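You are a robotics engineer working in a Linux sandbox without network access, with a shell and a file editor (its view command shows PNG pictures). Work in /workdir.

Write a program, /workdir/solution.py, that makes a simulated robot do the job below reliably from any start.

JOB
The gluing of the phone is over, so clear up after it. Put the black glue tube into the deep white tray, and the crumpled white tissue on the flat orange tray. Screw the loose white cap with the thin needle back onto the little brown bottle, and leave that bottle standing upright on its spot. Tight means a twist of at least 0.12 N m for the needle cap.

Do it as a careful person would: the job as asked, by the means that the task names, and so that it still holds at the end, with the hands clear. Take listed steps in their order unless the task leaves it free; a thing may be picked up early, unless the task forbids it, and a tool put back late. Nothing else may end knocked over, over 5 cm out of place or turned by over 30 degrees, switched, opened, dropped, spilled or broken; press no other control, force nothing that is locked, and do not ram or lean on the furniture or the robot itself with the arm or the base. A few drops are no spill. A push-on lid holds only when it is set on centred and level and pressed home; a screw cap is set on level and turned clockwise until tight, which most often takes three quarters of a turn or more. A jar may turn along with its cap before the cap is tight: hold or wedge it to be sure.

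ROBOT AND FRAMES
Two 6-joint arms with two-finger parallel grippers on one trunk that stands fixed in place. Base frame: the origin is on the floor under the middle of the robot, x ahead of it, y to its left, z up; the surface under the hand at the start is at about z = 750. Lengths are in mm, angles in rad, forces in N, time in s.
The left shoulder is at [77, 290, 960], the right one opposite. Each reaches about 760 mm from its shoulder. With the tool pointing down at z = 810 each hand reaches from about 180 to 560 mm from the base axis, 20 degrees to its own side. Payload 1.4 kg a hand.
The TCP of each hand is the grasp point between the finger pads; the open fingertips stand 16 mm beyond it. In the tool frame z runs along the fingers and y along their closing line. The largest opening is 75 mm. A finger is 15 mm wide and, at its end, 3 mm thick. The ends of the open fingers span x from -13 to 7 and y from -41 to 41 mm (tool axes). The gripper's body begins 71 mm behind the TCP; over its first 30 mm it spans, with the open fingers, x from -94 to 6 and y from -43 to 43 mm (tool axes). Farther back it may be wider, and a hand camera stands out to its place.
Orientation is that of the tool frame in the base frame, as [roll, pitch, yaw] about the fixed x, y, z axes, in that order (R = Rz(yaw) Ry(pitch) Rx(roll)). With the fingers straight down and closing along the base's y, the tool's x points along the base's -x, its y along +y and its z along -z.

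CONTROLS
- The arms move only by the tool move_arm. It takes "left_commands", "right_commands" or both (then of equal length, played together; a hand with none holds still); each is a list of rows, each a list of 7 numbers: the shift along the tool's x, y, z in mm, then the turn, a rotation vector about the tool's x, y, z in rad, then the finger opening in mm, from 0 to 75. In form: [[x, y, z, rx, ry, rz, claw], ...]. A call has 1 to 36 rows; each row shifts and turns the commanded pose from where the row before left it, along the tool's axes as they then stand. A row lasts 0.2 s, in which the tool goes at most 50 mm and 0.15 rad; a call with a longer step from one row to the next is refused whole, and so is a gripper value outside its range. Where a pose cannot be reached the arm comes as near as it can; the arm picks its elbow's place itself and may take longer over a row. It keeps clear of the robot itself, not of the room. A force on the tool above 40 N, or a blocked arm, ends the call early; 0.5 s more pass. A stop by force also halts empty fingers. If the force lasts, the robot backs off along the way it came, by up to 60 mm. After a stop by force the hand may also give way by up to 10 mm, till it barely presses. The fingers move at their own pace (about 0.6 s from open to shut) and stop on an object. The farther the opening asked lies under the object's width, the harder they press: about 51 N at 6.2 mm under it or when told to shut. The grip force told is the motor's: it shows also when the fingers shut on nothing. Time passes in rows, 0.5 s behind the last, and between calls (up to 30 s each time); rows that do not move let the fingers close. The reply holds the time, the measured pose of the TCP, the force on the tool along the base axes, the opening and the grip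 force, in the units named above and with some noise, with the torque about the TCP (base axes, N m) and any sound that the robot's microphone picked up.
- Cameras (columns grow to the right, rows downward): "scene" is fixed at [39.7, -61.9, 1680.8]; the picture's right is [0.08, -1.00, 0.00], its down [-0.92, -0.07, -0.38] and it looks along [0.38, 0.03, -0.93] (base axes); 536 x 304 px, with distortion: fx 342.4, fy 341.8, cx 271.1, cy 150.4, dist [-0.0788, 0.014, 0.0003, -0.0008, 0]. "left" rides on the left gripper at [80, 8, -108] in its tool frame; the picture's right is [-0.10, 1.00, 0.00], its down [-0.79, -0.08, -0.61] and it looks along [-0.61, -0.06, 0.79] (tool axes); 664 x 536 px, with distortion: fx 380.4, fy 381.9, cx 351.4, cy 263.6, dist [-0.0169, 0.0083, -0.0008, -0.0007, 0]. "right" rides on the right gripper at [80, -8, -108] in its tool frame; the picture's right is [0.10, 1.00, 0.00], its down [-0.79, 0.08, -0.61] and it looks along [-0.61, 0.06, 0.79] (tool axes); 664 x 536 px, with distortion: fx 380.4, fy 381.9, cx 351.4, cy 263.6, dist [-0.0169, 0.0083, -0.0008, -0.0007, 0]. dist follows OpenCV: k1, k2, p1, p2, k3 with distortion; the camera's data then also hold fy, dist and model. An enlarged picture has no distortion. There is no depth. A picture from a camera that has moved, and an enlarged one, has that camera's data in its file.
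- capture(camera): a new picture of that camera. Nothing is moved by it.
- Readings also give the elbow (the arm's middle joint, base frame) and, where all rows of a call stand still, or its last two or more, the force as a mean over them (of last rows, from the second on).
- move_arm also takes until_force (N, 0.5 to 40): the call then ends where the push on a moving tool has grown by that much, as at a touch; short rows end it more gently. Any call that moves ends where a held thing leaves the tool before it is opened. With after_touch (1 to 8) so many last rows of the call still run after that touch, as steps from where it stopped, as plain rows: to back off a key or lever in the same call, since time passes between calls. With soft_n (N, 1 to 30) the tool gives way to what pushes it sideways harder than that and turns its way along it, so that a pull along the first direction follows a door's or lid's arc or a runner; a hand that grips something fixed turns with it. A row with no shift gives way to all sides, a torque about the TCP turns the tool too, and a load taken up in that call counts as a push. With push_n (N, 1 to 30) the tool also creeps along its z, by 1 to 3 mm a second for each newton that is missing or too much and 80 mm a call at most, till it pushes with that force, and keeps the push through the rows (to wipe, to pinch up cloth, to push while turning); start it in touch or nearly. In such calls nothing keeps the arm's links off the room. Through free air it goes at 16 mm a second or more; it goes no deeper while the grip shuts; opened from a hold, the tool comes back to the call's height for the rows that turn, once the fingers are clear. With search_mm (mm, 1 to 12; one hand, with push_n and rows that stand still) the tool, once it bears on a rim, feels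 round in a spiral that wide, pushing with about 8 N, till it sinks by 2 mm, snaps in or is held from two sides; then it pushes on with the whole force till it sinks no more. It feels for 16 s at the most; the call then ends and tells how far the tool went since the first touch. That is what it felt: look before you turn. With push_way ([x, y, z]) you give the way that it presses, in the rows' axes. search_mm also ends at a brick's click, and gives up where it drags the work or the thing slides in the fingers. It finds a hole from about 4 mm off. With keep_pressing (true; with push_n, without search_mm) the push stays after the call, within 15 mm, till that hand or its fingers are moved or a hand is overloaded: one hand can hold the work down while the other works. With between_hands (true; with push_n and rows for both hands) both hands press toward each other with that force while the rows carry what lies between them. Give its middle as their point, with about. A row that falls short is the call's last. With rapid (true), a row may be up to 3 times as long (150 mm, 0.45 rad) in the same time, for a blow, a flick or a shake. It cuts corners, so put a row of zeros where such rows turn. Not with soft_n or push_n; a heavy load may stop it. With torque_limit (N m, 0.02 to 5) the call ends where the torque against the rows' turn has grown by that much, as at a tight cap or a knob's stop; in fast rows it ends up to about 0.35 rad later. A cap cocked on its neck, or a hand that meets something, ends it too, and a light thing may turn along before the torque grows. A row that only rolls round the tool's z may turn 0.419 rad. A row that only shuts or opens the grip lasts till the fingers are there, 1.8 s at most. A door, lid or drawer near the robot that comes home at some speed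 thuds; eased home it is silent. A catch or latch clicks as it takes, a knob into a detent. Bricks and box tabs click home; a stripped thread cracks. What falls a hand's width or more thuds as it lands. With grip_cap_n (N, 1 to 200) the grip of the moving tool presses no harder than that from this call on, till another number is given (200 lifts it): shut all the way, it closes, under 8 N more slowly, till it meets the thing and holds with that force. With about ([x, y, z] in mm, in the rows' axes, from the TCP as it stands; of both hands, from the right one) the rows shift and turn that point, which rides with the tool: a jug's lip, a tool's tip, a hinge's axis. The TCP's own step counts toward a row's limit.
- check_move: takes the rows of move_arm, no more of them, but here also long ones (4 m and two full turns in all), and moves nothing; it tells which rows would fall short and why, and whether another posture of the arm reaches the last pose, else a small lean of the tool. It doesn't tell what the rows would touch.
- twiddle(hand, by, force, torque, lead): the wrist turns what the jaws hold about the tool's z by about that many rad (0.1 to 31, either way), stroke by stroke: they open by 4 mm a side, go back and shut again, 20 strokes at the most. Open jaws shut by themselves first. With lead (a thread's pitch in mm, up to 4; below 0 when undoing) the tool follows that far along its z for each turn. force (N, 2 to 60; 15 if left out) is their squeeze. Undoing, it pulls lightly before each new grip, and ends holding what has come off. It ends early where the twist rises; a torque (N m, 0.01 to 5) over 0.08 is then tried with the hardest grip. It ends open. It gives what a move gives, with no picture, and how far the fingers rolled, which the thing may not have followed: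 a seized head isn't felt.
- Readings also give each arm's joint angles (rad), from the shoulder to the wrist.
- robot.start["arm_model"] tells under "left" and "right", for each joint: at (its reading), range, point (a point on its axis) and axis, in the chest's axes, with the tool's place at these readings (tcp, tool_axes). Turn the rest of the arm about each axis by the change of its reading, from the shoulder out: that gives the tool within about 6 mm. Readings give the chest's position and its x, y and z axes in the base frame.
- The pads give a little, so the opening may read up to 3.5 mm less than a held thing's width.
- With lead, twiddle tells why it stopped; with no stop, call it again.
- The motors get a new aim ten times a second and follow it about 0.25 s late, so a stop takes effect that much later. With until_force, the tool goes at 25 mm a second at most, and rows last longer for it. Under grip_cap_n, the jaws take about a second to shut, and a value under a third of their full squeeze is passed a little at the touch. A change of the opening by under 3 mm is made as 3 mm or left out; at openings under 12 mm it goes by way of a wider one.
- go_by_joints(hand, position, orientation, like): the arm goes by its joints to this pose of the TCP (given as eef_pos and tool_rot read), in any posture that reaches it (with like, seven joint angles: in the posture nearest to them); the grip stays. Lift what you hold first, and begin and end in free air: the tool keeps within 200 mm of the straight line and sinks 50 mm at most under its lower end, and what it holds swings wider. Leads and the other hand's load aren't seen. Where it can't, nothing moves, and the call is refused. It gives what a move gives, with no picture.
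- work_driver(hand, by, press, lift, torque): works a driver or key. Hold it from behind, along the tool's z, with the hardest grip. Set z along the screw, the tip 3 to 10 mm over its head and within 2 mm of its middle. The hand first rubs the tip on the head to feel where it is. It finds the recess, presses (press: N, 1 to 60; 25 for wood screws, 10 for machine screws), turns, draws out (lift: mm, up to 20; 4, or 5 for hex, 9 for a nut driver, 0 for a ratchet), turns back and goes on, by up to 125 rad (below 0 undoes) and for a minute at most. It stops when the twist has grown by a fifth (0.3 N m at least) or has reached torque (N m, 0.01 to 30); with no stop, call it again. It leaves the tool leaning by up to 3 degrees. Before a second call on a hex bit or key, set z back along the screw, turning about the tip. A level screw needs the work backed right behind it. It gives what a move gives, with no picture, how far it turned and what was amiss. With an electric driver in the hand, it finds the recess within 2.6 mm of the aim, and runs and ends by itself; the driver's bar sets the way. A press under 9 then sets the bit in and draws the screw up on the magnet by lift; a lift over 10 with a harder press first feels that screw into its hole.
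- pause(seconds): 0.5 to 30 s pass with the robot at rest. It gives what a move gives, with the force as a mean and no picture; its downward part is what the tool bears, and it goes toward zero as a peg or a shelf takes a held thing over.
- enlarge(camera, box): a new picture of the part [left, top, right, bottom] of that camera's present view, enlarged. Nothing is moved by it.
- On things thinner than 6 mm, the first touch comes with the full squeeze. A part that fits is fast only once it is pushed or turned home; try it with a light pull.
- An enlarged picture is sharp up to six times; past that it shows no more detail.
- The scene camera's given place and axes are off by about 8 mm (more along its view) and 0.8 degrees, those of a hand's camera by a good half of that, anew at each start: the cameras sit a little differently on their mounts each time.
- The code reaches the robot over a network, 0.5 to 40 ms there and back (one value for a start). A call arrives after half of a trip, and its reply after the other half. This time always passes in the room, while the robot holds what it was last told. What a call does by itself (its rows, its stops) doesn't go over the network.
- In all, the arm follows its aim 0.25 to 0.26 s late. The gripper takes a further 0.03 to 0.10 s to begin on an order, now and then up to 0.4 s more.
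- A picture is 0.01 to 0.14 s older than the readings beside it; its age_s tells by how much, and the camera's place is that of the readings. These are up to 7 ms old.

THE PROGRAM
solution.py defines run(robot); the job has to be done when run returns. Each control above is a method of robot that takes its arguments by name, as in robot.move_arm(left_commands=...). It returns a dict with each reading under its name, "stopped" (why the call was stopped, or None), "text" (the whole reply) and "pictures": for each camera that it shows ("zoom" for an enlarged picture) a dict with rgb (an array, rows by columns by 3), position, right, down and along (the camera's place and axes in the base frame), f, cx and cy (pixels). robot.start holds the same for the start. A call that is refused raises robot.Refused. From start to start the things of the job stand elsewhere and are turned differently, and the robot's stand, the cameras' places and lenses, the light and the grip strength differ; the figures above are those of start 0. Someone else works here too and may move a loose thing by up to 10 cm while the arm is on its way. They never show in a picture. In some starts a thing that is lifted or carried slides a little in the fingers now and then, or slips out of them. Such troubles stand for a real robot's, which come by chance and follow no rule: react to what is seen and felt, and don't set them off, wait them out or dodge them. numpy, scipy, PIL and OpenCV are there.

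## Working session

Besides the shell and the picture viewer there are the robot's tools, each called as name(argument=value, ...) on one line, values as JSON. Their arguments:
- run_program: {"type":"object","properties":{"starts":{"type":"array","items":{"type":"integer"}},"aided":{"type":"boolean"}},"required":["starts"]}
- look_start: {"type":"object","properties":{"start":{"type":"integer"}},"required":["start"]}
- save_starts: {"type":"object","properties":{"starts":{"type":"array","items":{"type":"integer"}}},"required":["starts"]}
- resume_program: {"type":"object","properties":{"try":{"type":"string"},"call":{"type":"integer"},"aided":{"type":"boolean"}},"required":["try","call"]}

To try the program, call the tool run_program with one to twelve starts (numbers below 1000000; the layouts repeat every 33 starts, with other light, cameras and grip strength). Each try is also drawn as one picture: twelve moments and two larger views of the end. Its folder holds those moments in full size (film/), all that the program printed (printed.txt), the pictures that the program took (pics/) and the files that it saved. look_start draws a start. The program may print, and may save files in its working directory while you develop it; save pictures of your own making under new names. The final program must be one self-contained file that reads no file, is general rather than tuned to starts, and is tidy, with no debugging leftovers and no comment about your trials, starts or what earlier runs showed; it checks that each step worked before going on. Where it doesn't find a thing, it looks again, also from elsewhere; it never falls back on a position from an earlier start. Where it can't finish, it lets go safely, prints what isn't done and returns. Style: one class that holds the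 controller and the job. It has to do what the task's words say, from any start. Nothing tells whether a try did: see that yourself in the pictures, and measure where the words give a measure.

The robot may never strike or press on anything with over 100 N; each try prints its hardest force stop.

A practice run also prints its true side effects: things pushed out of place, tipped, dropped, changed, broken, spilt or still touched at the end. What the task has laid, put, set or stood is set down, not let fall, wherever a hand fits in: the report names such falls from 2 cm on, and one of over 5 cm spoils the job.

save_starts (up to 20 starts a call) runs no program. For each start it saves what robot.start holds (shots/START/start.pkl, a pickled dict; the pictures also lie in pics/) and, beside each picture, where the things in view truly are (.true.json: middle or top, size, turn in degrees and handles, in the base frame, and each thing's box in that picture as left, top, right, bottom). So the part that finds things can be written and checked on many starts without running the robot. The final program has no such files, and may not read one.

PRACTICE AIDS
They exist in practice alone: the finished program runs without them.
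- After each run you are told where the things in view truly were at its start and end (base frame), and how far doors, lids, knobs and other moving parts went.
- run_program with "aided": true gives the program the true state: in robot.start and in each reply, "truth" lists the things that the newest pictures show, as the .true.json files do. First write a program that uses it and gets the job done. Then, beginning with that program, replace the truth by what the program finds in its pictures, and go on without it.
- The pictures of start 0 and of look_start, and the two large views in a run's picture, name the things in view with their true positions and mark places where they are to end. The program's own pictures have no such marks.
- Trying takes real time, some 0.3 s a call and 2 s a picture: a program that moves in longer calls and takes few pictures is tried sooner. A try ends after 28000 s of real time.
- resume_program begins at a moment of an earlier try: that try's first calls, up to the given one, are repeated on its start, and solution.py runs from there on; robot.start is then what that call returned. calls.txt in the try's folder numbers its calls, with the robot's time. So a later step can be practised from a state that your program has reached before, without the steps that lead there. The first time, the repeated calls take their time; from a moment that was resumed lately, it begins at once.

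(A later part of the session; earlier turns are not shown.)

```bash
cd /workdir && cat dev/p6_cap.py dev/p7_job.py dev/main.py
```

```text
    # ---------------------------------------------------------------- the cap

    def arc(self, hand, held, point):
        """The longest run of reachable tool poses that turn the held cap clockwise, upright at this point."""
        poses = [self.frame(point, -UP * turn) @ np.linalg.inv(held) for turn in np.arange(36) * np.pi / 18]
        runs = [[]]
        for pose, reached in zip(poses * 2, [self.reaches(hand, pose) for pose in poses] * 2):
            if reached:
                runs[-1].append(pose)
            else:
                runs.append([])
        return max(runs, key=len)

    def pinch(self, cap, heading, pitch, depth):
        """The tool pose that has the cap's skirt between the fingertips, which reach this far below the middle of its foot."""
        pose = self.tool([0, 0, 0], heading, pitch)
        lowest = self.hull(pose, CAP_WIDE)[:12, 2].min()
        pose[:3, 3] = self.carry(cap, [0, 0, 5]) - self.carry(pose, [1.5, 0, 11])
        pose[2, 3] = cap[2, 3] - depth - lowest
        return pose

    def see_loose_cap(self, hand, level=None):
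        """Finds the cap anew from near by, at this level if that is known."""
        last = self.where(NEEDLE_CAP)
        view, heading = self.zoom(hand, self.carry(last, [-6, 0, 8]), 80), self.bearing(last[:3, 2])
        guesses = [self.shifted(self.resting_cap(last[:3, 3], heading + turn), UP * (last[2, 3] - self.resting_cap((0, 0), 0)[2, 3]))
                   for turn in np.radians([0, 10, -10])]
        pose, share, score = self.find_cap(view, guesses, 15, hidden=self.covered(view))
        self.trace("loose", view, [(CAP, pose)], pose, share, score)  # DBG
        if share < 0.55 or score < KINDS[NEEDLE_CAP].least:
            self.see(hand, NEEDLE_CAP)
            raise Setback("the cap has been moved")
        place = self.on_level(view, self.project(view, pose[:3, 3]), level or pose[2, 3])
        self.things[NEEDLE_CAP] = self.frame(place, self.resting_cap((0, 0), self.bearing(pose[:3, 2]))[:3, :3])

    def cap_ways(self, cap, most):
        """The ways to take a cap at this pose with at most this tilt, as (cost, hand, flip, pitch, whether it can go on so)."""
        neck, ways = self.where(BROWN_BOTTLE)[:3, 3] + 49 * UP, []
        for hand in HANDS:
            options = []
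            for flip, pitch in product((0, np.pi), np.radians(np.arange(-13, 40, 5))):
                pose = self.pinch(cap, self.bearing(cap[:3, 2]) + flip, pitch, -1.2)
                tilt = np.arccos(-pose[:3, 2] @ cap[:3, 2])
                if tilt < most and self.reaches(hand, pose, self.shifted(pose, 25 * UP)):
                    cost = 6 * tilt + self.risk(self.hull(pose, CAP_WIDE + 6), [NEEDLE_CAP]) / 10 + self.stale(NEEDLE_CAP, hand, pitch)
                    options.append((cost, flip, pitch, tilt, np.linalg.inv(pose) @ cap))
            upright = len(self.arc(hand, np.linalg.inv(self.pinch(np.eye(4), 0, 0, 0)), neck)) if options else 0
            for cost, flip, pitch, tilt, held in sorted(options, key=lambda option: option[0])[:4]:
                run = len(self.arc(hand, held, neck))
                direct = min(run, upright) > 3 and tilt < ASLANT - 0.1
                ways.append((cost - (run / 12 + upright / 4) * direct, hand, flip, pitch, direct))
        return ways

    def cap_berth(self, hand):
        """A tool pose that lays the held cap on a bare place from which it can be taken nearly upright."""
        load = self.arms[hand].load
        heading = self.bearing((self.true_tool(hand) @ load.pose)[:3, 0])
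        for turn, (_, place) in product((0, 0.5, -0.5, 1, -1, 1.6, -1.6, 2.3, -2.3), self.bare_places(hand, np.zeros(3), (64, 64))):
            cap = self.resting_cap(place[:3, 3], heading + turn)
            pose = cap @ np.linalg.inv(load.pose)
            if self.reaches(hand, pose, self.shifted(pose, 25 * UP)) and not self.risk(self.hull(pose, CAP_WIDE), [NEEDLE_CAP]):
                if any(cost < -2 for cost, *_ in self.cap_ways(cap, 0.2)):
                    return pose
        return load.home

    def take_cap(self):
        ways = self.cap_ways(self.where(NEEDLE_CAP), 0.9)
        if not ways:
            raise Setback("the cap is out of reach")
        _, hand, flip, pitch, _ = min(ways)

        def aim():
            return self.pinch(self.things[NEEDLE_CAP], self.bearing(self.things[NEEDLE_CAP][:3, 2]) + flip, pitch, -1.2)

        self.trace("pick", hand, pitch, aim())  # DBG
        self.tried.update([(NEEDLE_CAP, hand), (NEEDLE_CAP, hand, pitch)])
        self.make_way(hand)
        self.arms[hand].opening = CAP_WIDE
        self.travel(hand, self.raised(hand, aim(), 90))
        for height, pace in ((45, 0.4), (18, 0.4), (2, 0.2)):
            self.see_loose_cap(hand)
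            self.line(hand, self.raised(hand, aim(), height), pace=pace, rest=1)
        self.touch(hand)
        level = self.hull(self.true_tool(hand), CAP_WIDE)[:12, 2].min() + CAP_RISE
        self.line(hand, self.shifted(self.true_tool(hand), 4 * UP), pace=0.15, rest=1)
        self.see_loose_cap(hand, level)
        self.shut_on_cap(hand, aim())
        self.arms[hand].load = Bag(name=NEEDLE_CAP, pose=np.linalg.inv(aim()) @ self.things[NEEDLE_CAP], home=aim())
        self.line(hand, self.raised(hand, aim(), 25), pace=0.3, rest=1)
        return hand

    def shut_on_cap(self, hand, pose):
        self.settle(hand, pose, 0.6)
        self.trace("aim", self.offset(hand, pose))  # DBG
        if np.linalg.norm(self.offset(hand, pose)) > 3:
            raise Setback("the fingers do not get round the cap")
        self.grip(hand, 25)
        self.grip(hand, 0, grip_cap_n=200)
        self.trace("grip", hand)  # DBG
        if not 14 < self.state[hand + "_opening"] < 21:
            raise Setback("the fingers missed the cap")

    def see_held_cap(self, hand, view, tilts):
        """Where the cap sits in the fingers, in which it may have slid or tipped."""
        load = self.arms[hand].load
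        guesses = [view.tool @ self.frame([0, 0, 11], [0, tilt, 0]) @ self.frame([0, 0, -11]) @ load.pose for tilt in np.radians(tilts)]
        pose, share, score = self.find_cap(view, guesses, 8, (3, 1.5, 5, 0.03, 0.1), self.covered(view))
        self.trace("held", view, [(CAP, pose)], (np.linalg.inv(view.tool) @ pose)[:3, 2:].T.ravel(), share, score)  # DBG
        if share < 0.6 or not self.holds(hand):
            raise BadHold("the cap is not seen to sit well in the fingers")
        load.pose = np.linalg.inv(view.tool) @ pose
        if -load.pose[2, 2] < np.cos(ASLANT):
            raise BadHold("the cap sits aslant in the fingers")
        return pose

    def see_bottle(self, hand, view, cap, reach):
        """The standing bottle in this enlarged picture, beside or under a cap at this pose."""
        last = self.where(BROWN_BOTTLE)
        pose, share, score = self.find_bottle(view, last[:3, 3], reach, self.covered(view, self.solids(NEEDLE_CAP, cap)))
        self.trace("bottle", view, [(BOTTLE, pose)], pose[:3, 3], share, score)  # DBG
        if share < 0.6 or score < 0.9:
            self.line(hand, self.raised(hand, self.true_tool(hand), max(self.bench + 130 - view.tool[2, 3], 0)), pace=0.5, rest=1)
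            self.see(hand, BROWN_BOTTLE)
            raise Setback("the bottle has been moved")
        self.things[BROWN_BOTTLE] = self.frame(pose[:3, 3])
        return pose

    def set_cap_on(self, hand):
        load = self.arms[hand].load
        self.see_held_cap(hand, self.zoom(hand, self.carry(self.true_tool(hand), [0, 0, 6]), 70), range(-20, 21, 4))
        neck = self.where(BROWN_BOTTLE)[:3, 3] + 49 * UP
        run = self.arc(hand, load.pose, neck)
        if len(run) < 3:
            raise BadHold(f"the {hand} hand does not reach the bottle")
        turn = self.bearing((run[1] @ load.pose)[:3, 0])
        self.strap = turn + np.pi

        def aim(gap):
            return self.frame(neck + shifts[0] + gap * UP, UP * turn) @ np.linalg.inv(load.pose)

        # The picture tells least about the way along its view, so that is where the neck is sought after a miss.
        shifts = list(np.outer([0, 0, -1.1, 1.1, -2, 2], np.cross(run[1][:3, 1], UP)))
        self.travel(hand, self.raised(hand, aim(0), 38), pace=0.7)
        for gap in (18, 8, *[2.5] * 22):
            cap = self.true_tool(hand) @ load.pose
            view = self.zoom(hand, (self.carry(cap, 15 * UP) + neck - 25 * UP) / 2, 80 + (cap[2, 3] - neck[2]) / 2)
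            cap = self.see_held_cap(hand, view, (0, 4, -4, 8, -8))
            neck = self.carry(self.see_bottle(hand, view, cap, 12), 49 * UP)
            aside, over = np.linalg.norm((cap[:3, 3] - neck - shifts[0])[:2]), cap[2, 3] - neck[2]
            self.trace("over", cap[:3, 3] - neck, np.degrees(np.arccos(cap[2, 2])))  # DBG
            if over < -1.6 and aside < 4:
                break
            if over < 0.8:
                self.inch(hand, self.shifted(self.true_tool(hand), 4 * UP))
                shifts = shifts[1:] + shifts[:1] if aside < 1 else shifts
            if 0.8 < over < 4.5 and aside < 0.9 and cap[2, 2] > 0.999:
                self.inch(hand, aim(-5))
            else:
                self.settle(hand, aim(gap), 0.5)
        else:
            self.line(hand, self.shifted(self.true_tool(hand), 20 * UP), pace=0.3, rest=1)
            raise BadHold("the cap does not go over the neck")
        self.stand, self.arms[hand].load = self.things[BROWN_BOTTLE][:3, 3], None
        del self.things[NEEDLE_CAP]
        self.stroke(hand, cap)

    def turning(self, hand, cap, most):
        """Tool poses that turn the cap clockwise about its upright axis, as far as the arm reaches."""
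        here, poses = self.true_tool(hand), []
        for turn in np.arange(0.1, most, 0.1):
            poses.append(self.frame(cap[:3, 3], -UP * turn) @ self.frame(-cap[:3, 3]) @ here)
            if not self.reaches(hand, poses[-1]):
                return poses[:-1]
        return poses

    def stroke(self, hand, cap):
        """Turns the gripped cap on the standing bottle, which a light push keeps from turning along."""
        before = self.heading(self.true_tool(hand))
        try:
            postures = self.postures(hand, self.turning(hand, cap, 4.2))
            self.follow(hand, [self.joints(hand)], pace=0.1, rest=1, press=PRESS)
            self.follow(hand, postures, rest=1, press=PRESS)
        finally:
            self.strap += self.heading(self.true_tool(hand)) - before
        self.trace("stroke", np.degrees(self.wrap(self.heading(self.true_tool(hand)) - before + 2.5) - 2.5))  # DBG
        self.relax(hand)

    def see_strap(self, view, cap):
        """Corrects the way that the strap is thought to point, where the picture clearly shows it elsewhere."""
        small = self.shrunk(view, min(1.0, 3.0 / self.scale(view, cap[:3, 3])))
        strap, ways = self.cap_maps(small, self.scale(small, cap[:3, 3]))[1], self.strap + np.arange(72) * np.pi / 36
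        points = np.array([self.carry(self.frame(cap[:3, 3], UP * (way + np.pi)), TETHER[1:]) for way in ways])
        scores = self.sample(cv2.copyMakeBorder(strap * ~self.covered(small), 1, 1, 1, 1, cv2.BORDER_CONSTANT),
                             self.project(small, points) + 1).mean(1)
        self.trace("strap", scores[0], scores.max(), np.degrees(self.wrap(ways[scores.argmax()] - self.strap)))  # DBG
        if scores.max() > scores[0] + 0.3:
            self.strap = ways[scores.argmax()]

    def see_capped(self, hand, reach=8):
        """The cap on the bottle, which stands or hangs from this hand, and how high its foot is above the bottle's."""
        load = self.arms[hand].load
        if load:
            guess = self.true_tool(hand) @ load.pose
            self.strap = self.bearing(-guess[:3, 0])
        else:
            guess = self.where(BROWN_BOTTLE) @ self.frame(SEATED * UP, UP * (self.strap + np.pi))
        view = self.zoom(hand, self.carry(guess, -5 * UP), 85)
        if load:
            bottle = self.find_bottle(view, self.carry(guess, -SEATED * UP), reach, self.covered(view, self.solids(NEEDLE_CAP, guess)), 0.1)[0]
        else:
            bottle = self.see_bottle(hand, view, guess, reach)
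        cap, share = self.fit(view, CAP, bottle @ self.frame(44 * UP), (0.7, 0.7, 3, 0.03, 0.03), self.covered(view))
        self.see_strap(view, cap)
        seat = (np.linalg.inv(bottle) @ cap)[:3, 3]
        self.trace("capped", view, [(CAP, cap), (BOTTLE, bottle)], seat, share, np.degrees(self.wrap(self.strap)), (np.linalg.inv(view.tool) @ cap)[:3, 2:].T.ravel())  # DBG
        if share < 0.5 or np.linalg.norm(seat[:2]) > 2.5 or seat[2] > 47.5:
            self.lost = True
            raise Setback("the cap is not seen on the bottle")
        if load:
            cap = bottle @ self.frame(seat[2] * UP, UP * (self.strap + np.pi))
            load.pose = np.linalg.inv(view.tool) @ cap
            return cap, seat[2]
        return self.frame(cap[:3, 3], UP * (self.strap + np.pi)), seat[2]

    def grip_capped(self):
        """Grips the cap on the bottle from above, with the strap between the fingers and ahead of them if that can be."""
        cap, options = self.frame(self.where(BROWN_BOTTLE)[:3, 3] + 44 * UP), []
        for hand in HANDS:
            run = self.arc(hand, np.linalg.inv(self.pinch(np.eye(4), 0, 0, 0)), cap[:3, 3])
            for k, pose in enumerate(run[1:], 1):
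                off = abs(self.wrap(self.heading(pose) - self.strap))
                if min(off, np.pi - off) < 0.5:
                    cost = k - len(run) + 12 * (off > 1) + 4 * min(off, np.pi - off) + 8 * self.arms[hand].parked
                    options.append((cost, hand, self.heading(pose), off < 1))
        if not options:
            raise Setback("no hand can grip the cap on the bottle")
        _, hand, heading, ahead = min(options)
        self.make_way(hand)
        self.arms[hand].opening = 36
        self.travel(hand, self.raised(hand, self.pinch(cap, heading, 0, 0), 44))
        for height in (14, 5):
            cap = self.see_capped(hand, 12)[0]
            if abs(self.wrap(heading - self.strap - np.pi * (not ahead))) > 0.75:
                raise Setback("the strap points another way than thought")
            self.line(hand, self.shifted(self.pinch(cap, heading, 0, 0), height * UP), pace=0.3, rest=1)
        cap = self.see_capped(hand)[0]
        self.shut_on_cap(hand, self.pinch(cap, heading, 0, 0))
        return hand, ahead

    def screw_down(self):
        """Turns the cap until it is all but down, then lifts the bottle by it."""
        for _ in range(8):
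            hand, ahead = self.grip_capped()
            cap, height = self.see_capped(hand)
            if height > SEATED + 0.9 or not ahead:
                self.stroke(hand, cap)
                cap, height = self.see_capped(hand)
            if ahead and height < SEATED + 1.6:
                here = self.true_tool(hand)
                self.arms[hand].load = Bag(name=BROWN_BOTTLE, pose=np.linalg.inv(here) @ cap, home=here)
                self.line(hand, self.raised(hand, here, 15), pace=0.2, rest=1)
                self.see_capped(hand)
                return hand
            self.release_cap(hand)
        raise Setback("the cap does not go down")

    def release_cap(self, hand):
        self.relax(hand)
        self.grip(hand, 36)
        self.withdraw(hand, 46)

    def clasp(self, hand, cap):
        """The level tool pose that has the foot of the bottle that hangs from this cap between the fingers."""
        heading = self.bearing(cap[:3, 3] - self.arms[hand].points[0])
        return self.tool(self.carry(cap, (15 - SEATED) * UP), heading, np.pi / 2) @ self.frame([0, 0, -2])

    def meeting(self, hand):
        """Where this hand can turn the bottle's cap while the other holds the bottle, which neither it nor the strap meets."""
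        helper, load, here = HANDS[hand == "left"], self.arms[hand].load, self.things[BROWN_BOTTLE][:3, 3]
        side = self.arms[hand].side
        middle = np.array([330, 200 * side, self.bench])
        for share, height in product(np.linspace(0, 1, 5), (115, 140, 165, 190)):
            cap = self.frame(here + share * (middle - here) + (height + SEATED) * UP)
            clasp = self.clasp(helper, cap)
            cap = cap @ self.frame(turn=UP * (self.heading(clasp) + np.pi - 1.15 * side + WRING / 2))
            poses = [cap @ self.frame(turn=-UP * angle) @ np.linalg.inv(load.pose) for angle in (-0.1, 0, WRING / 2)]
            approach = [clasp @ self.frame([0, 0, z]) for z in (5, -55)]
            if self.reaches(hand, *poses) and self.reaches(helper, *approach) and not any(
                    self.risk(self.hull(pose, 60), [BROWN_BOTTLE]) for pose in approach):
                return poses[1]
        raise Setback("the hands cannot meet at the bottle")

    def wring(self, hand, helper):
        """One stroke of the cap against the helper's hold. The friction in the two readings of the twist cancels out."""
        clasp = self.clasp(helper, self.see_capped(hand)[0])
        self.line(helper, clasp, pace=0.3, rest=1)
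        self.line(helper, clasp, pace=0.3, rest=1)
        self.grip(helper, 38)
        self.grip(helper, 0, grip_cap_n=45)
        self.trace("grip", helper)  # DBG
        if not 25 < self.state[helper + "_opening"] < 34:
            raise Setback("the fingers missed the bottle")
        for pose in self.turning(hand, self.true_tool(hand) @ self.arms[hand].load.pose, WRING):
            self.line(hand, pose, pace=0.5, rest=2)
            self.twist = max(self.twist, (self.state[hand + "_torque"][2] - self.state[helper + "_torque"][2]) / 2)
            if self.twist > TWIST:
                break
        self.trace("twist", self.twist, self.state[hand + "_torque"], self.state[helper + "_torque"])  # DBG
        self.grip(helper, 60)

    def tighten(self, hand):
        """The other hand holds the hanging bottle while its cap is turned until the twist has risen."""
        helper, start = HANDS[hand == "left"], self.meeting(hand)
        self.travel(hand, start, pace=0.7)
        clasp = self.clasp(helper, self.see_capped(hand)[0])
        ready = clasp @ self.frame([0, 0, -55])
        entry = self.tool(ready[:3, 3] + 70 * UP - 70 * clasp[:3, 2], self.heading(clasp), 0.8)
        self.arms[helper].opening = 60
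        self.swing(helper, entry)
        self.swing(helper, ready)
        try:
            for _ in range(6):
                self.wring(hand, helper)
                self.line(helper, ready, pace=0.4, rest=1)
                self.line(hand, start, pace=0.7, rest=1)
                if self.twist > TWIST:
                    break
        except (Setback, self.robot.Refused):
            self.grip(helper, 60)
            self.line(helper, ready, pace=0.4)
            raise
        finally:
            self.swing(helper, entry)
            self.park(helper)

    def stand_bottle(self, hand):
        """Sets the bottle back on its spot."""
        load, place = self.arms[hand].load, self.things[BROWN_BOTTLE][:3, 3]
        self.make_way(hand)
        if np.linalg.norm(place - self.stand) < 40:
            place = self.stand
        self.see_capped(hand)
        now = self.heading(self.true_tool(hand))
        run = self.arc(hand, load.pose, place + SEATED * UP)
        if not run:
            raise Setback("the bottle's spot is out of reach")
        pose = min(run, key=lambda pose: abs(self.wrap(self.heading(pose) - now)) +
                   self.risk(self.solids(NEEDLE_CAP, pose @ load.pose)[1], [BROWN_BOTTLE]) / 20)
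        self.travel(hand, self.raised(hand, pose, 25), pace=0.7)
        self.line(hand, self.shifted(pose, 7 * UP), pace=0.2, rest=1)
        self.touch(hand)
        self.trace("touch", hand)  # DBG
        self.strap = self.bearing(-(self.true_tool(hand) @ load.pose)[:3, 0])
        self.things[BROWN_BOTTLE], self.arms[hand].load = self.frame(place), None
        self.release_cap(hand)

    def cap_bottle(self):
        """One try at capping the bottle, from wherever the last one ended. Tells whether it is done."""
        hand = self.holder() or (NEEDLE_CAP in self.things and self.take_cap())
        if hand and self.arms[hand].load.name == NEEDLE_CAP:
            self.twist = 0.0
            self.set_cap_on(hand)
            self.release_cap(hand)
        hand = self.holder() or self.screw_down()
        if self.twist < TWIST:
            self.tighten(hand)
        self.stand_bottle(hand)
        return self.see_capped(hand)[1] < SEATED + 1.2 and self.twist > 0.7 * TWIST

    # ---------------------------------------------------------------- the job

    def recover(self, empty=False):
        """After a setback: notes what has slipped out and clears the hands, also of their loads if asked or a thing is lost."""
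        for hand in HANDS:
            arm = self.arms[hand]
            if arm.load and self.holds(hand):
                if empty or self.lost:
                    self.lay(hand, self.cap_berth(hand) if arm.load.name == NEEDLE_CAP and not self.lost else arm.load.home)
            elif not arm.parked:
                if arm.load:
                    self.things[arm.load.name][:2, 3] = self.true_tool(hand)[:2, 3]
                arm.load = None
                self.relax(hand)
                self.grip(hand, max(arm.opening, 48))
                self.withdraw(hand, max(40, self.bench + 130 - self.true_tool(hand)[2, 3]))

    def persist(self, step, *arguments, tries=9):
        """Repeats a step until it tells that it is done. After every third setback it starts afresh with empty hands."""
        trouble = None
        for count in range(tries):
            try:
                if trouble:
                    self.recover(isinstance(trouble, BadHold) or count % 3 == 0)
                trouble = None
                if step(*arguments):
                    return True
            except (Setback, self.robot.Refused) as setback:
                print(f"Setback: {setback}")
                trouble = setback
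        return False

    def prepare(self):
        views = [self.view_of(hand, self.robot.start["pictures"][hand]) for hand in HANDS] + self.survey()
        self.calibrate(views)
        self.take_stock(views)
        self.trace("stock", views)  # DBG
        return True

    def attend(self, step, *arguments):
        """A step of the job, after a new survey if a thing has been lost."""
        if self.lost:
            self.take_stock(self.survey())
        return step(*arguments)

    def clear_hands(self):
        self.recover(empty=True)
        return True

    def retire(self):
        for hand in HANDS:
            self.park(hand)
        return True

    def work(self):
        steps = {"the glue tube is not in the white tray": (self.bring, TUBE, WHITE_TRAY),
                 "the tissue is not on the orange tray": (self.bring, TISSUE, ORANGE_TRAY),
                 "the cap is not tight on the standing bottle": (self.cap_bottle,)}
        ready, undone = self.persist(self.prepare, tries=3), []
        for words, step in steps.items():
            if not (ready and self.persist(self.attend, *step)):
                undone.append(words)
                ready = ready and self.persist(self.clear_hands, tries=3)
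        self.persist(self.retire, tries=3)
        print("Not done: " + "; ".join(undone) if undone else "Done.")


def run(robot):
    ClearUp(robot).work()
```

```bash
cd /workdir && cat dev/p2_cam.py dev/p4_find.py dev/main.py
```

```text
    # ---------------------------------------------------------------- pictures

    def view_of(self, hand, picture):
        """A picture without distortion, with the joint readings of its moment."""
        rgb = np.ascontiguousarray(picture["rgb"], np.uint8)
        lens = np.array([[picture["f"], 0, picture["cx"]], [0, picture.get("fy", picture["f"]), picture["cy"]], [0, 0, 1]])
        if "dist" in picture:
            maps = cv2.initUndistortRectifyMap(lens, np.array(picture["dist"]), None, lens, rgb.shape[1::-1], cv2.CV_32FC1)
            rgb = cv2.remap(rgb, *maps, cv2.INTER_CUBIC, borderMode=cv2.BORDER_REPLICATE)
        view = Bag(hand=hand, rgb=rgb, lens=lens, angles=self.joints(hand), opening=self.state[hand + "_opening"],
                   load=self.arms[hand].load)
        view.tool = self.true_tool(hand, view.angles)
        view.pose = view.tool @ self.arms[hand].mount
        return view

    def look(self, hand):
        return self.view_of(hand, self.robot.capture(camera=hand)["pictures"][hand])

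    def zoom(self, hand, point, span):
        """An enlarged picture, some span mm high, round this point."""
        whole = self.view_of(hand, self.robot.start["pictures"][hand])
        size = np.array(whole.rgb.shape[1::-1])
        half = size / size[1] * span / 2 * whole.lens[0, 0] / np.linalg.norm(point - whole.pose[:3, 3])
        half = np.clip(half, size / 12, size / 2)
        middle = np.clip(self.project(whole, point), half, size - half)
        box = np.r_[middle - half, middle + half].round().astype(int).tolist()
        return self.view_of(hand, self.robot.enlarge(camera=hand, box=box)["pictures"]["zoom"])

    @staticmethod
    def project(view, points):
        local = (np.asarray(points, float) - view.pose[:3, 3]) @ view.pose[:3, :3] @ view.lens.T
        return local[..., :2] / np.maximum(local[..., 2:], 1e-3)

    @staticmethod
    def rays(view, pixels):
        pixels = np.asarray(pixels, float)
        return np.concatenate([pixels, np.ones_like(pixels[..., :1])], -1) @ np.linalg.inv(view.lens).T @ view.pose[:3, :3].T

    def on_level(self, view, pixels, height):
        """Where the rays through these pixels meet a level plane."""
        rays, eye = self.rays(view, pixels), view.pose[:3, 3]
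        return eye + rays * (height - eye[2]) / np.minimum(rays[..., 2:], -1e-3)

    # ---------------------------------------------------------------- calibration

    def find_gripper(self, hand, views):
        """Marks the open gripper, which is dark in all of these pictures, and finds its two fingertips."""
        arm = self.arms[hand]
        greys = np.array([cv2.cvtColor(view.rgb, cv2.COLOR_RGB2GRAY) for view in views], np.float32)
        greys /= np.percentile(greys[:, :260], 70, axis=(1, 2), keepdims=True)
        grey = np.sort(greys, axis=0)[-2]
        labels = ndimage.label(grey < 0.62)[0]
        body = labels == np.bincount(labels[-100:][labels[-100:] > 0]).argmax()
        arm.free = cv2.dilate(ndimage.binary_fill_holes(body).astype(np.uint8), np.ones((9, 9))) == 0
        arm.tips = []
        for side in (-1, 1):
            point = np.array([7.0, side * (views[0].opening / 2 + 1.7), 16.0])
            corner = self.project(views[0], self.carry(views[0].tool, point)).astype(int) - 55
            patch = np.s_[corner[1]:corner[1] + 110, corner[0]:corner[0] + 110]
            fine = cv2.resize(grey[patch], None, fx=4, fy=4, interpolation=cv2.INTER_CUBIC)
            near = cv2.resize(cv2.dilate(body[patch].astype(np.uint8), np.ones((3, 3))), None, fx=4, fy=4) > 0
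            rows, columns = np.nonzero(near & (fine < (np.median(fine[~near]) + np.median(fine[near])) / 2))
            tip = np.array([columns[rows < rows.min() + 14].mean() + 0.5, rows.min()]) / 4 - 0.5 + corner
            arm.tips.append((point, (np.linalg.inv(views[0].lens) @ [*tip, 1])[:2]))

    def match(self, views):
        """Spots seen in three or more pictures, as rows of (picture, spot, x / z, y / z in the camera)."""
        sift, matcher, spots, root = cv2.SIFT_create(900, contrastThreshold=0.02), cv2.BFMatcher(), [], {}
        for view in views:
            grey = cv2.cvtColor(view.rgb, cv2.COLOR_RGB2GRAY)
            keys, marks = sift.detectAndCompute(grey, self.arms[view.hand].free.astype(np.uint8))
            pixels = np.array([key.pt for key in keys]).reshape(-1, 2) - 0.25
            spots.append(((pixels - view.lens[:2, 2]) / np.diag(view.lens)[:2], marks, self.on_level(view, pixels, BENCH + 20)))

        def find(spot):
            while root.setdefault(spot, spot) != spot:
                spot = root[spot]
            return spot

        for i, (here, marks, places) in enumerate(spots):
            for j, (there, others, other_places) in enumerate(spots[:i]):
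                if min(len(here), len(there)) < 12:
                    continue
                pairs = np.array([(best.queryIdx, best.trainIdx) for best, second in matcher.knnMatch(marks, others, k=2)
                                  if best.distance < 0.75 * second.distance], int).reshape(-1, 2)
                pairs = pairs[np.linalg.norm(places[pairs[:, 0]] - other_places[pairs[:, 1]], axis=1) < 150]
                if len(pairs) < 12:
                    continue
                agree = cv2.findEssentialMat(here[pairs[:, 0]], there[pairs[:, 1]], np.eye(3), cv2.RANSAC, 0.999, 0.003)[1]
                if agree is not None and agree.sum() >= 10:
                    for a, b in pairs[agree.ravel() > 0].tolist():
                        root[find((i, a))] = find((j, b))
        tracks = {}
        for spot in list(root):
            tracks.setdefault(find(spot), []).append(spot)
        tracks = [track for track in tracks.values() if 3 <= len(track) == len({i for i, _ in track})]
        return np.array([(i, n, *spots[i][0][k]) for n, track in enumerate(tracks) for i, k in track]).reshape(-1, 4)

    def calibrate(self, views):
        """Bundle adjustment for each arm's joint offsets and camera mount, with a little play in every picture."""
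        for hand in HANDS:
            self.find_gripper(hand, [view for view in views if view.hand == hand])
        seen = self.match(views)
        if len(seen) < 100:
            raise Setback("the pictures share too little to calibrate the arms")
        which, spot, where = seen[:, 0].astype(int), seen[:, 1].astype(int), seen[:, 2:]
        focal, count = views[0].lens[0, 0], spot.max() + 1
        spread = np.array(([0.02, 0.005, 0.005, 0.03, 0.03, 0.04, 4, 4, 7] + [0.005] * 3) * 2 + [0.0013] * 6 * len(views))
        sagged = [view.angles + self.sag(view.hand, view.angles) for view in views]
        columns = np.array([np.r_[12 * HANDS.index(view.hand) + np.arange(12), 24 + 6 * i + np.arange(6)]
                            for i, view in enumerate(views)])

        def mount(hand, own):
            return self.arms[hand].given_mount @ self.frame(own[6:9], own[9:12])

        def cameras(values):
            return np.array([self.chain(view.hand, angles + own[:6] + own[12:])[0] @ mount(view.hand, own)
                             for view, angles, own in zip(views, sagged, values)])

        def errors(poses, points):
            local = np.einsum("nij,ni->nj", poses[which, :3, :3], points[spot] - poses[which, :3, 3])
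            return (local[:, :2] / np.maximum(local[:, 2:], 20) - where) * focal / 0.5

        def tip_errors(values):
            found = []
            for k, hand in enumerate(HANDS):
                for point, ray in self.arms[hand].tips:
                    local = self.carry(np.linalg.inv(mount(hand, values[12 * k:])), point)
                    found += list((local[:2] / local[2] - ray) * focal / 0.3)
            return np.array(found)

        def per_spot(values):
            total = np.zeros((count, *values.shape[1:]))
            np.add.at(total, spot, values)
            return total

        values = np.zeros(len(spread))
        poses = cameras(values[columns])
        rays = np.einsum("nij,nj->ni", poses[which, :3, :3], np.c_[where, np.ones(len(where))])
        points = per_spot(poses[which, :3, 3] + rays * (BENCH + 20 - poses[which, 2, 3:]) / np.minimum(rays[:, 2:], -0.1))
        points /= np.bincount(spot)[:, None]
        for step in range(18):
            poses = cameras(values[columns])
            error = errors(poses, points)
            weight = 1 / np.sqrt(1 + (error ** 2).sum(1, keepdims=True) / max(1.5, 60 * 0.7 ** step) ** 2)
            by_camera = np.zeros((len(seen), 2, len(values)))
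            for k, nudge in enumerate(np.eye(18) * 1e-3):
                moved = errors(cameras(values[columns] + nudge * spread[columns]), points)
                by_camera[np.arange(len(seen)), :, columns[which, k]] = (moved - error) / 1e-3 * weight
            by_point = np.stack([(errors(poses, points + nudge) - error) / 0.01 * weight for nudge in np.eye(3) * 0.01], -1)
            error, tips = error * weight, tip_errors(values)
            by_tip = np.stack([(tip_errors(values + nudge) - tips) / 1e-3 for nudge in np.diag(spread) * 1e-3], -1)
            inverse = np.linalg.inv(per_spot(by_point.transpose(0, 2, 1) @ by_point) + 1e-4 * np.eye(3))
            link = per_spot(by_camera.transpose(0, 2, 1) @ by_point)
            pull = per_spot(np.einsum("nai,na->ni", by_point, error))
            flat = by_camera.reshape(-1, len(values))
            normal = flat.T @ flat + by_tip.T @ by_tip + np.eye(len(values))
            normal -= np.tensordot(link @ inverse, link, ([0, 2], [0, 2]))
            slope = flat.T @ error.ravel() + by_tip.T @ tips + values / spread - np.einsum("pik,pk->i", link @ inverse, pull)
            change = -np.linalg.solve(normal, slope)
            values += change * spread
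            points -= np.einsum("pij,pj->pi", inverse, pull + change @ link)
        for k, hand in enumerate(HANDS):
            self.arms[hand].offsets, self.arms[hand].mount = values[12 * k:12 * k + 6], mount(hand, values[12 * k:])
        for view, pose in zip(views, cameras(values[columns])):
            view.pose, view.tool = pose, pose @ np.linalg.inv(self.arms[view.hand].mount)
        heights = points[np.linalg.norm(points[:, :2] - AREA[0], axis=1) < 500, 2]
        self.bench = float(np.clip(np.percentile([BENCH, *heights[np.abs(heights - BENCH) < 22]], 17), BENCH - 12, BENCH + 4))
        self.dbg = Bag(values=values, points=points, err=errors(poses, points) * .5, which=which, spot=spot, cov=np.linalg.inv(normal), spread=spread)  # DBG

    def park(self, hand):
        arm = self.arms[hand]
        if not arm.parked:
            self.travel(hand, self.tool([220, 410 * arm.side, 985], 0.6 * arm.side, 0.15))
            arm.parked = True

    def make_way(self, hand):
        self.park(HANDS[hand == "left"])

    def survey(self):
        """Pictures of the whole bench from both hands, in postures that differ in every joint."""
        stations = ((230, 250, 970, 15, 3, 0), (400, 310, 970, -5, 25, 12), (400, 330, 940, -65, 12, -8),
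                    (440, 150, 980, -25, 32, -10), (390, 90, 940, 50, 18, 10), (400, -20, 950, -5, 12, -10),
                    (270, 0, 960, -35, 0, 8), (300, 120, 930, -95, 22, 0), (350, 170, 980, 5, 42, 0))
        views = []
        for hand in HANDS:
            self.make_way(hand)
            side = self.arms[hand].side
            for x, y, z, *angles in stations:
                pose = self.tool([x, y * side, z], *np.radians(angles) * [side, 1, side])
                if self.solve(hand, pose)[1] > 0:
                    self.swing(hand, pose)
                    views.append(self.look(hand))
        return views

    # ---------------------------------------------------------------- finding things from above

    def shows(self, view, grid):
        """Which points of this grid are near enough in the picture, and not behind the robot or the hand's load."""
        free = ~self.covered(view, self.solids(view.load.name, view.tool @ view.load.pose) if view.load else ())
        seen = cv2.remap(free.astype(np.uint8), self.project(view, grid).astype(np.float32), None, cv2.INTER_NEAREST) > 0
        eye = view.pose[:3, 3]
        for level in (PLATE.low, PLATE.high):
            seen &= eye[0] + (grid[..., 0] - eye[0]) * max(eye[2] - level, 0) / (eye[2] - grid[..., 2]) > PLATE.front
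        return seen & (np.linalg.norm(grid - eye, axis=2) < 620)

    def top_view(self, views, height, middle=(460, 0), half=(350, 480), step=2.0):
        """The pictures laid onto a level this high above the bench, as tones against the bench's own."""
        corner = np.array(middle[:2], float) - half
        xs, ys = (np.arange(0, 2 * half[k], step) + corner[k] for k in (0, 1))
        grid = np.stack([*np.meshgrid(xs, ys), np.full((len(ys), len(xs)), self.bench + height)], -1)
        layers, lines = [], []
        for view in views:
            seen = self.shows(view, grid)
            if seen.sum() > 200:
                tones = self.sample(self.tones(view, 0.6), self.project(view, grid))
                layers.append(np.ma.array(tones, mask=np.dstack([~seen] * 3)))
                down, right = np.gradient(tones.mean(2), step)
                lines.append(np.ma.array((right + 1j * down) ** 2 / (right ** 2 + down ** 2 + FAINT ** 2), mask=~seen))
        if not layers:
            raise Setback("the place is in no picture")
        layers = np.ma.array(layers)
        for _ in range(3):
            few = layers[:, ::4, ::4]
            layers -= np.ma.median((few - np.ma.median(few, 0)).reshape(len(few), -1, 3), 1).filled(0)[:, None, None]
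        tones = np.ma.median(layers, 0)
        seen, grey = ~np.ma.getmaskarray(tones)[..., 0], tones.filled(0).mean(2)
        counts, levels = np.histogram(grey[seen], np.arange(4.0, 5.8, 0.02))
        usual = levels[ndimage.gaussian_filter1d(counts * 1.0, 4).argmax()]
        tones = (tones - np.ma.median(tones[seen & (np.abs(grey - usual) < 0.1)], 0)).filled(0).astype(np.float32)
        return Bag(tones=tones, lines=np.ma.array(lines).mean(0).filled(0), seen=seen, corner=corner, step=step)

    @staticmethod
    def features(top):
        """What each place of a top view looks like, from -1 (not at all) to 1, and 0 where it is not seen."""
        def blur(image, width):
            return cv2.GaussianBlur(image, (0, 0), width / top.step)

        def ramp(image, low, high):
            return blur((2 * np.clip((image - low) / (high - low), 0, 1) - 1) * inner, 1.5)

        inner = cv2.erode(top.seen.astype(np.float32), np.ones((int(12 / top.step) | 1,) * 2))
        grey, (red, green, blue) = top.tones.mean(2), top.tones.transpose(2, 0, 1)
        bluish = blur(blue - red, 1.5)
        rough = blur(np.abs(blur(grey, 1.0) - blur(grey, 3.0)), 2.0)
        tinted = np.maximum(np.abs(bluish), np.abs(blur(red - green, 1.5)))
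        ridge = cv2.morphologyEx(grey, cv2.MORPH_TOPHAT, cv2.getStructuringElement(cv2.MORPH_ELLIPSE, (int(10 / top.step) | 1,) * 2))
        dark = ramp(-cv2.morphologyEx(grey, cv2.MORPH_OPEN, np.ones((int(4 / top.step) | 1,) * 2)), 0.35, 0.8)
        orange = ramp(red - green, 0.25, 0.5)
        return dict(ridge=ramp(cv2.dilate(ridge, np.ones((2, 2))), 0.02, 0.06), orange=orange, dark=np.minimum(dark, -orange),
                    inked=np.maximum(dark, orange), white=ramp(0.06 - np.abs(bluish - 0.085), 0.0, 0.04),
                     brown=ramp(0.19 - np.abs(bluish + 0.25) - 2 * np.abs(blur(red - green, 1.5) + 0.4 * bluish), 0.0, 0.08),
                     plain=ramp(-tinted - 0.2 * np.maximum(-grey - 0.6, 0), -0.22, -0.12), rough=ramp(rough, 0.004, 0.016),
                     lines=blur(top.lines.real * inner, 1.5) + 1j * blur(top.lines.imag * inner, 1.5), bare=ramp(-np.maximum(rough / 0.012, tinted / 0.08), -1.3, -0.7), seen=inner)

    def spot(self, name, views, last=None, count=1):
        """Where these pictures are most like this thing, as (score, pose), the best first: anywhere, or round its last pose."""
        kind, step = KINDS[name], 2.0 if last is None else 1.5
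        middle, reach = AREA if last is None else (last[:2, 3], np.array([120, 120]))
        top = self.top_view(views, kind.level, middle, reach + kind.size[0] / 2 + 20, step)
        features, found = self.features(top), []
        centre, span = np.round((middle - top.corner) / step), (reach / step).astype(int)
        before = 0.0 if last is None else self.bearing(last[:3, 0])

        def scores(angle, pixel, span):
            turn = np.array([[np.cos(angle), np.sin(angle)], [-np.sin(angle), np.cos(angle)]]) / step
            total, features["across"] = 0, (features["lines"] * np.exp(-2j * angle)).real.astype(np.float32)
            for feature, weight, points in kind.marks:
                seen = 1 if last is None else 0.1 + 0.9 * self.slide([(1, features["seen"], pixel + points @ turn)], span)
                total = total + self.slide([(weight, features[feature], pixel + points @ turn)], span) / seen
            return total

        notch = 0.05 if name == WHITE_TRAY else 0.18
        turns = self.wrap(np.arange(0, kind.symmetry, notch), kind.symmetry)
        total = np.array([scores(before + turn, centre, span) for turn in turns])
        if last is not None:
            away = np.linalg.norm(np.indices(total.shape[1:]) - span[0], axis=0) * step
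            total -= 0.1 * np.minimum(away / 60, 1) + 0.1 * np.minimum(np.abs(turns), 1)[:, None, None]
        for _ in range(count):
            k, y, x = np.unravel_index(total.argmax(), total.shape)
            total[:, max(y - 12, 0):y + 13, max(x - 12, 0):x + 13] = -9
            pixel, angle = centre + [x, y] - span, before + turns[k]
            fine = np.array([scores(angle + notch / 6 * k, pixel, 4) for k in range(-4, 5)])
            k, y, x = np.array(ndimage.center_of_mass(np.maximum(fine - fine.max() + 0.015, 0))) - 4
            found.append((float(fine.max()), self.frame([*(top.corner + (pixel + [x, y]) * step), self.bench], UP * (angle + notch / 6 * k))))
        return found

    def spot_cap(self, views, last=None):
        """The loose cap, told from other small things by its needle and strap in the two nearest pictures."""
        best = (0.0, None)
        for _, place in self.spot(NEEDLE_CAP, views, last, 8):
            shown = []
            for view in sorted(views, key=lambda view: np.linalg.norm(view.pose[:3, 3] - place[:3, 3])):
                x, y = self.project(view, place[:3, 3]).astype(int)
                if 20 < x < view.rgb.shape[1] - 20 and y > 20 and self.arms[view.hand].free[y - 15:y + 30, x - 15:x + 15].sum() == 1350:
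                    shown.append(view)
            guesses = [self.resting_cap(place[:3, 3], heading) for heading in np.arange(24) * np.pi / 12]
            fits = [self.find_cap(view, guesses, 8) for view in shown[:2]]
            if fits:
                pose = fits[0][0]
                best = max(best, (np.mean([fit[2] for fit in fits]), self.resting_cap(pose[:3, 3], self.bearing(pose[:3, 2]))),
                           key=lambda found: found[0])
        return best

    def find(self, name, views, last=None):
        score, pose = self.spot_cap(views, last) if name == NEEDLE_CAP else self.spot(name, views, last)[0]
        if last is not None and pose is not None: self.trace("see", name, score, pose, last)  # DBG
        return pose if score > KINDS[name].least else None

    def take_stock(self, views):
        """Finds the things of the job in the pictures of a survey, and marks all else on the bench as clutter."""
        found = {name: self.find(name, views) for name in NAMES}
        self.things, self.lost = {name: pose for name, pose in found.items() if pose is not None}, False
        top = self.top_view(views, 12, AREA[0], AREA[1] + 150)
        features = self.features(top)
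        taken = ((features["bare"] <= 0) | (features["inked"] > 0)).astype(np.uint8)
        places = np.dstack([*np.indices(taken.shape)[::-1] * top.step, taken * 0]) + [*top.corner, self.bench]
        for name, pose in self.things.items():
            taken[self.outside(name, pose, places) < 18] = 0
        taken = cv2.morphologyEx(cv2.morphologyEx(taken, cv2.MORPH_OPEN, np.ones((4, 4))), cv2.MORPH_CLOSE, np.ones((9, 9)))
        free = ndimage.label(cv2.dilate(cv2.morphologyEx(taken, cv2.MORPH_OPEN, np.ones((10, 10))), np.ones((5, 5))) == 0)[0]
        self.clutter = Bag(taken=1.0 * (free != np.bincount(free[free > 0]).argmax()), corner=top.corner, step=top.step)

    def where(self, name):
        if name not in self.things:
            self.lost = True
            raise Setback(f"the {name} is not to be seen")
        return self.things[name]

    def look_round(self, hand, place):
        """Pictures of a place and all round it from well above, with the fingers pointing at it."""
        heading, views = self.bearing(place - self.arms[hand].points[0]), []
        for ahead, aside in ((20, 70), (20, -70), (-90, -70), (-90, 70)):
            target = self.carry(self.frame([*place[:2], self.bench], UP * heading), [ahead, aside, 0])
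            target[0] = max(target[0], 250)
            poses = [self.tool(target, heading, pitch) @ self.frame([0, 0, -(TALLEST + 35) / np.cos(pitch)])
                     for pitch in np.radians(np.arange(0, 51, 10))]
            self.travel(hand, self.above(hand, next((pose for pose in poses if self.reaches(hand, pose)), poses[-1]), 0))
            views.append(self.look(hand))
        return views

    def strayed(self, name, pose, last):
        corners = np.array([[1, 1, 0], [1, -1, 0], [-1, 1, 0], [-1, -1, 0]]) * KINDS[name].size / 2
        return np.linalg.norm(self.carry(pose, corners) - self.carry(last, corners), axis=1).max() > 25

    def see(self, hand, name):
        """Finds a thing anew round its last place, with a wider look if it is hidden or seems to have left it."""
        last, view, kind = self.where(name), self.look(hand), KINDS[name]
        marks = self.carry(last, np.insert(kind.marks[0][2], 2, kind.level, axis=1))
        pose = self.find(name, [view], last) if self.shows(view, marks[None]).mean() > 0.3 else None
        if pose is None or self.strayed(name, pose, last):
            pose = self.find(name, self.look_round(hand, last[:3, 3]), last)
        if pose is None:
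            self.lost = True
            raise Setback(f"the {name} is no longer where it was")
        self.things[name] = pose


def run(robot):
    ClearUp(robot).work()
```

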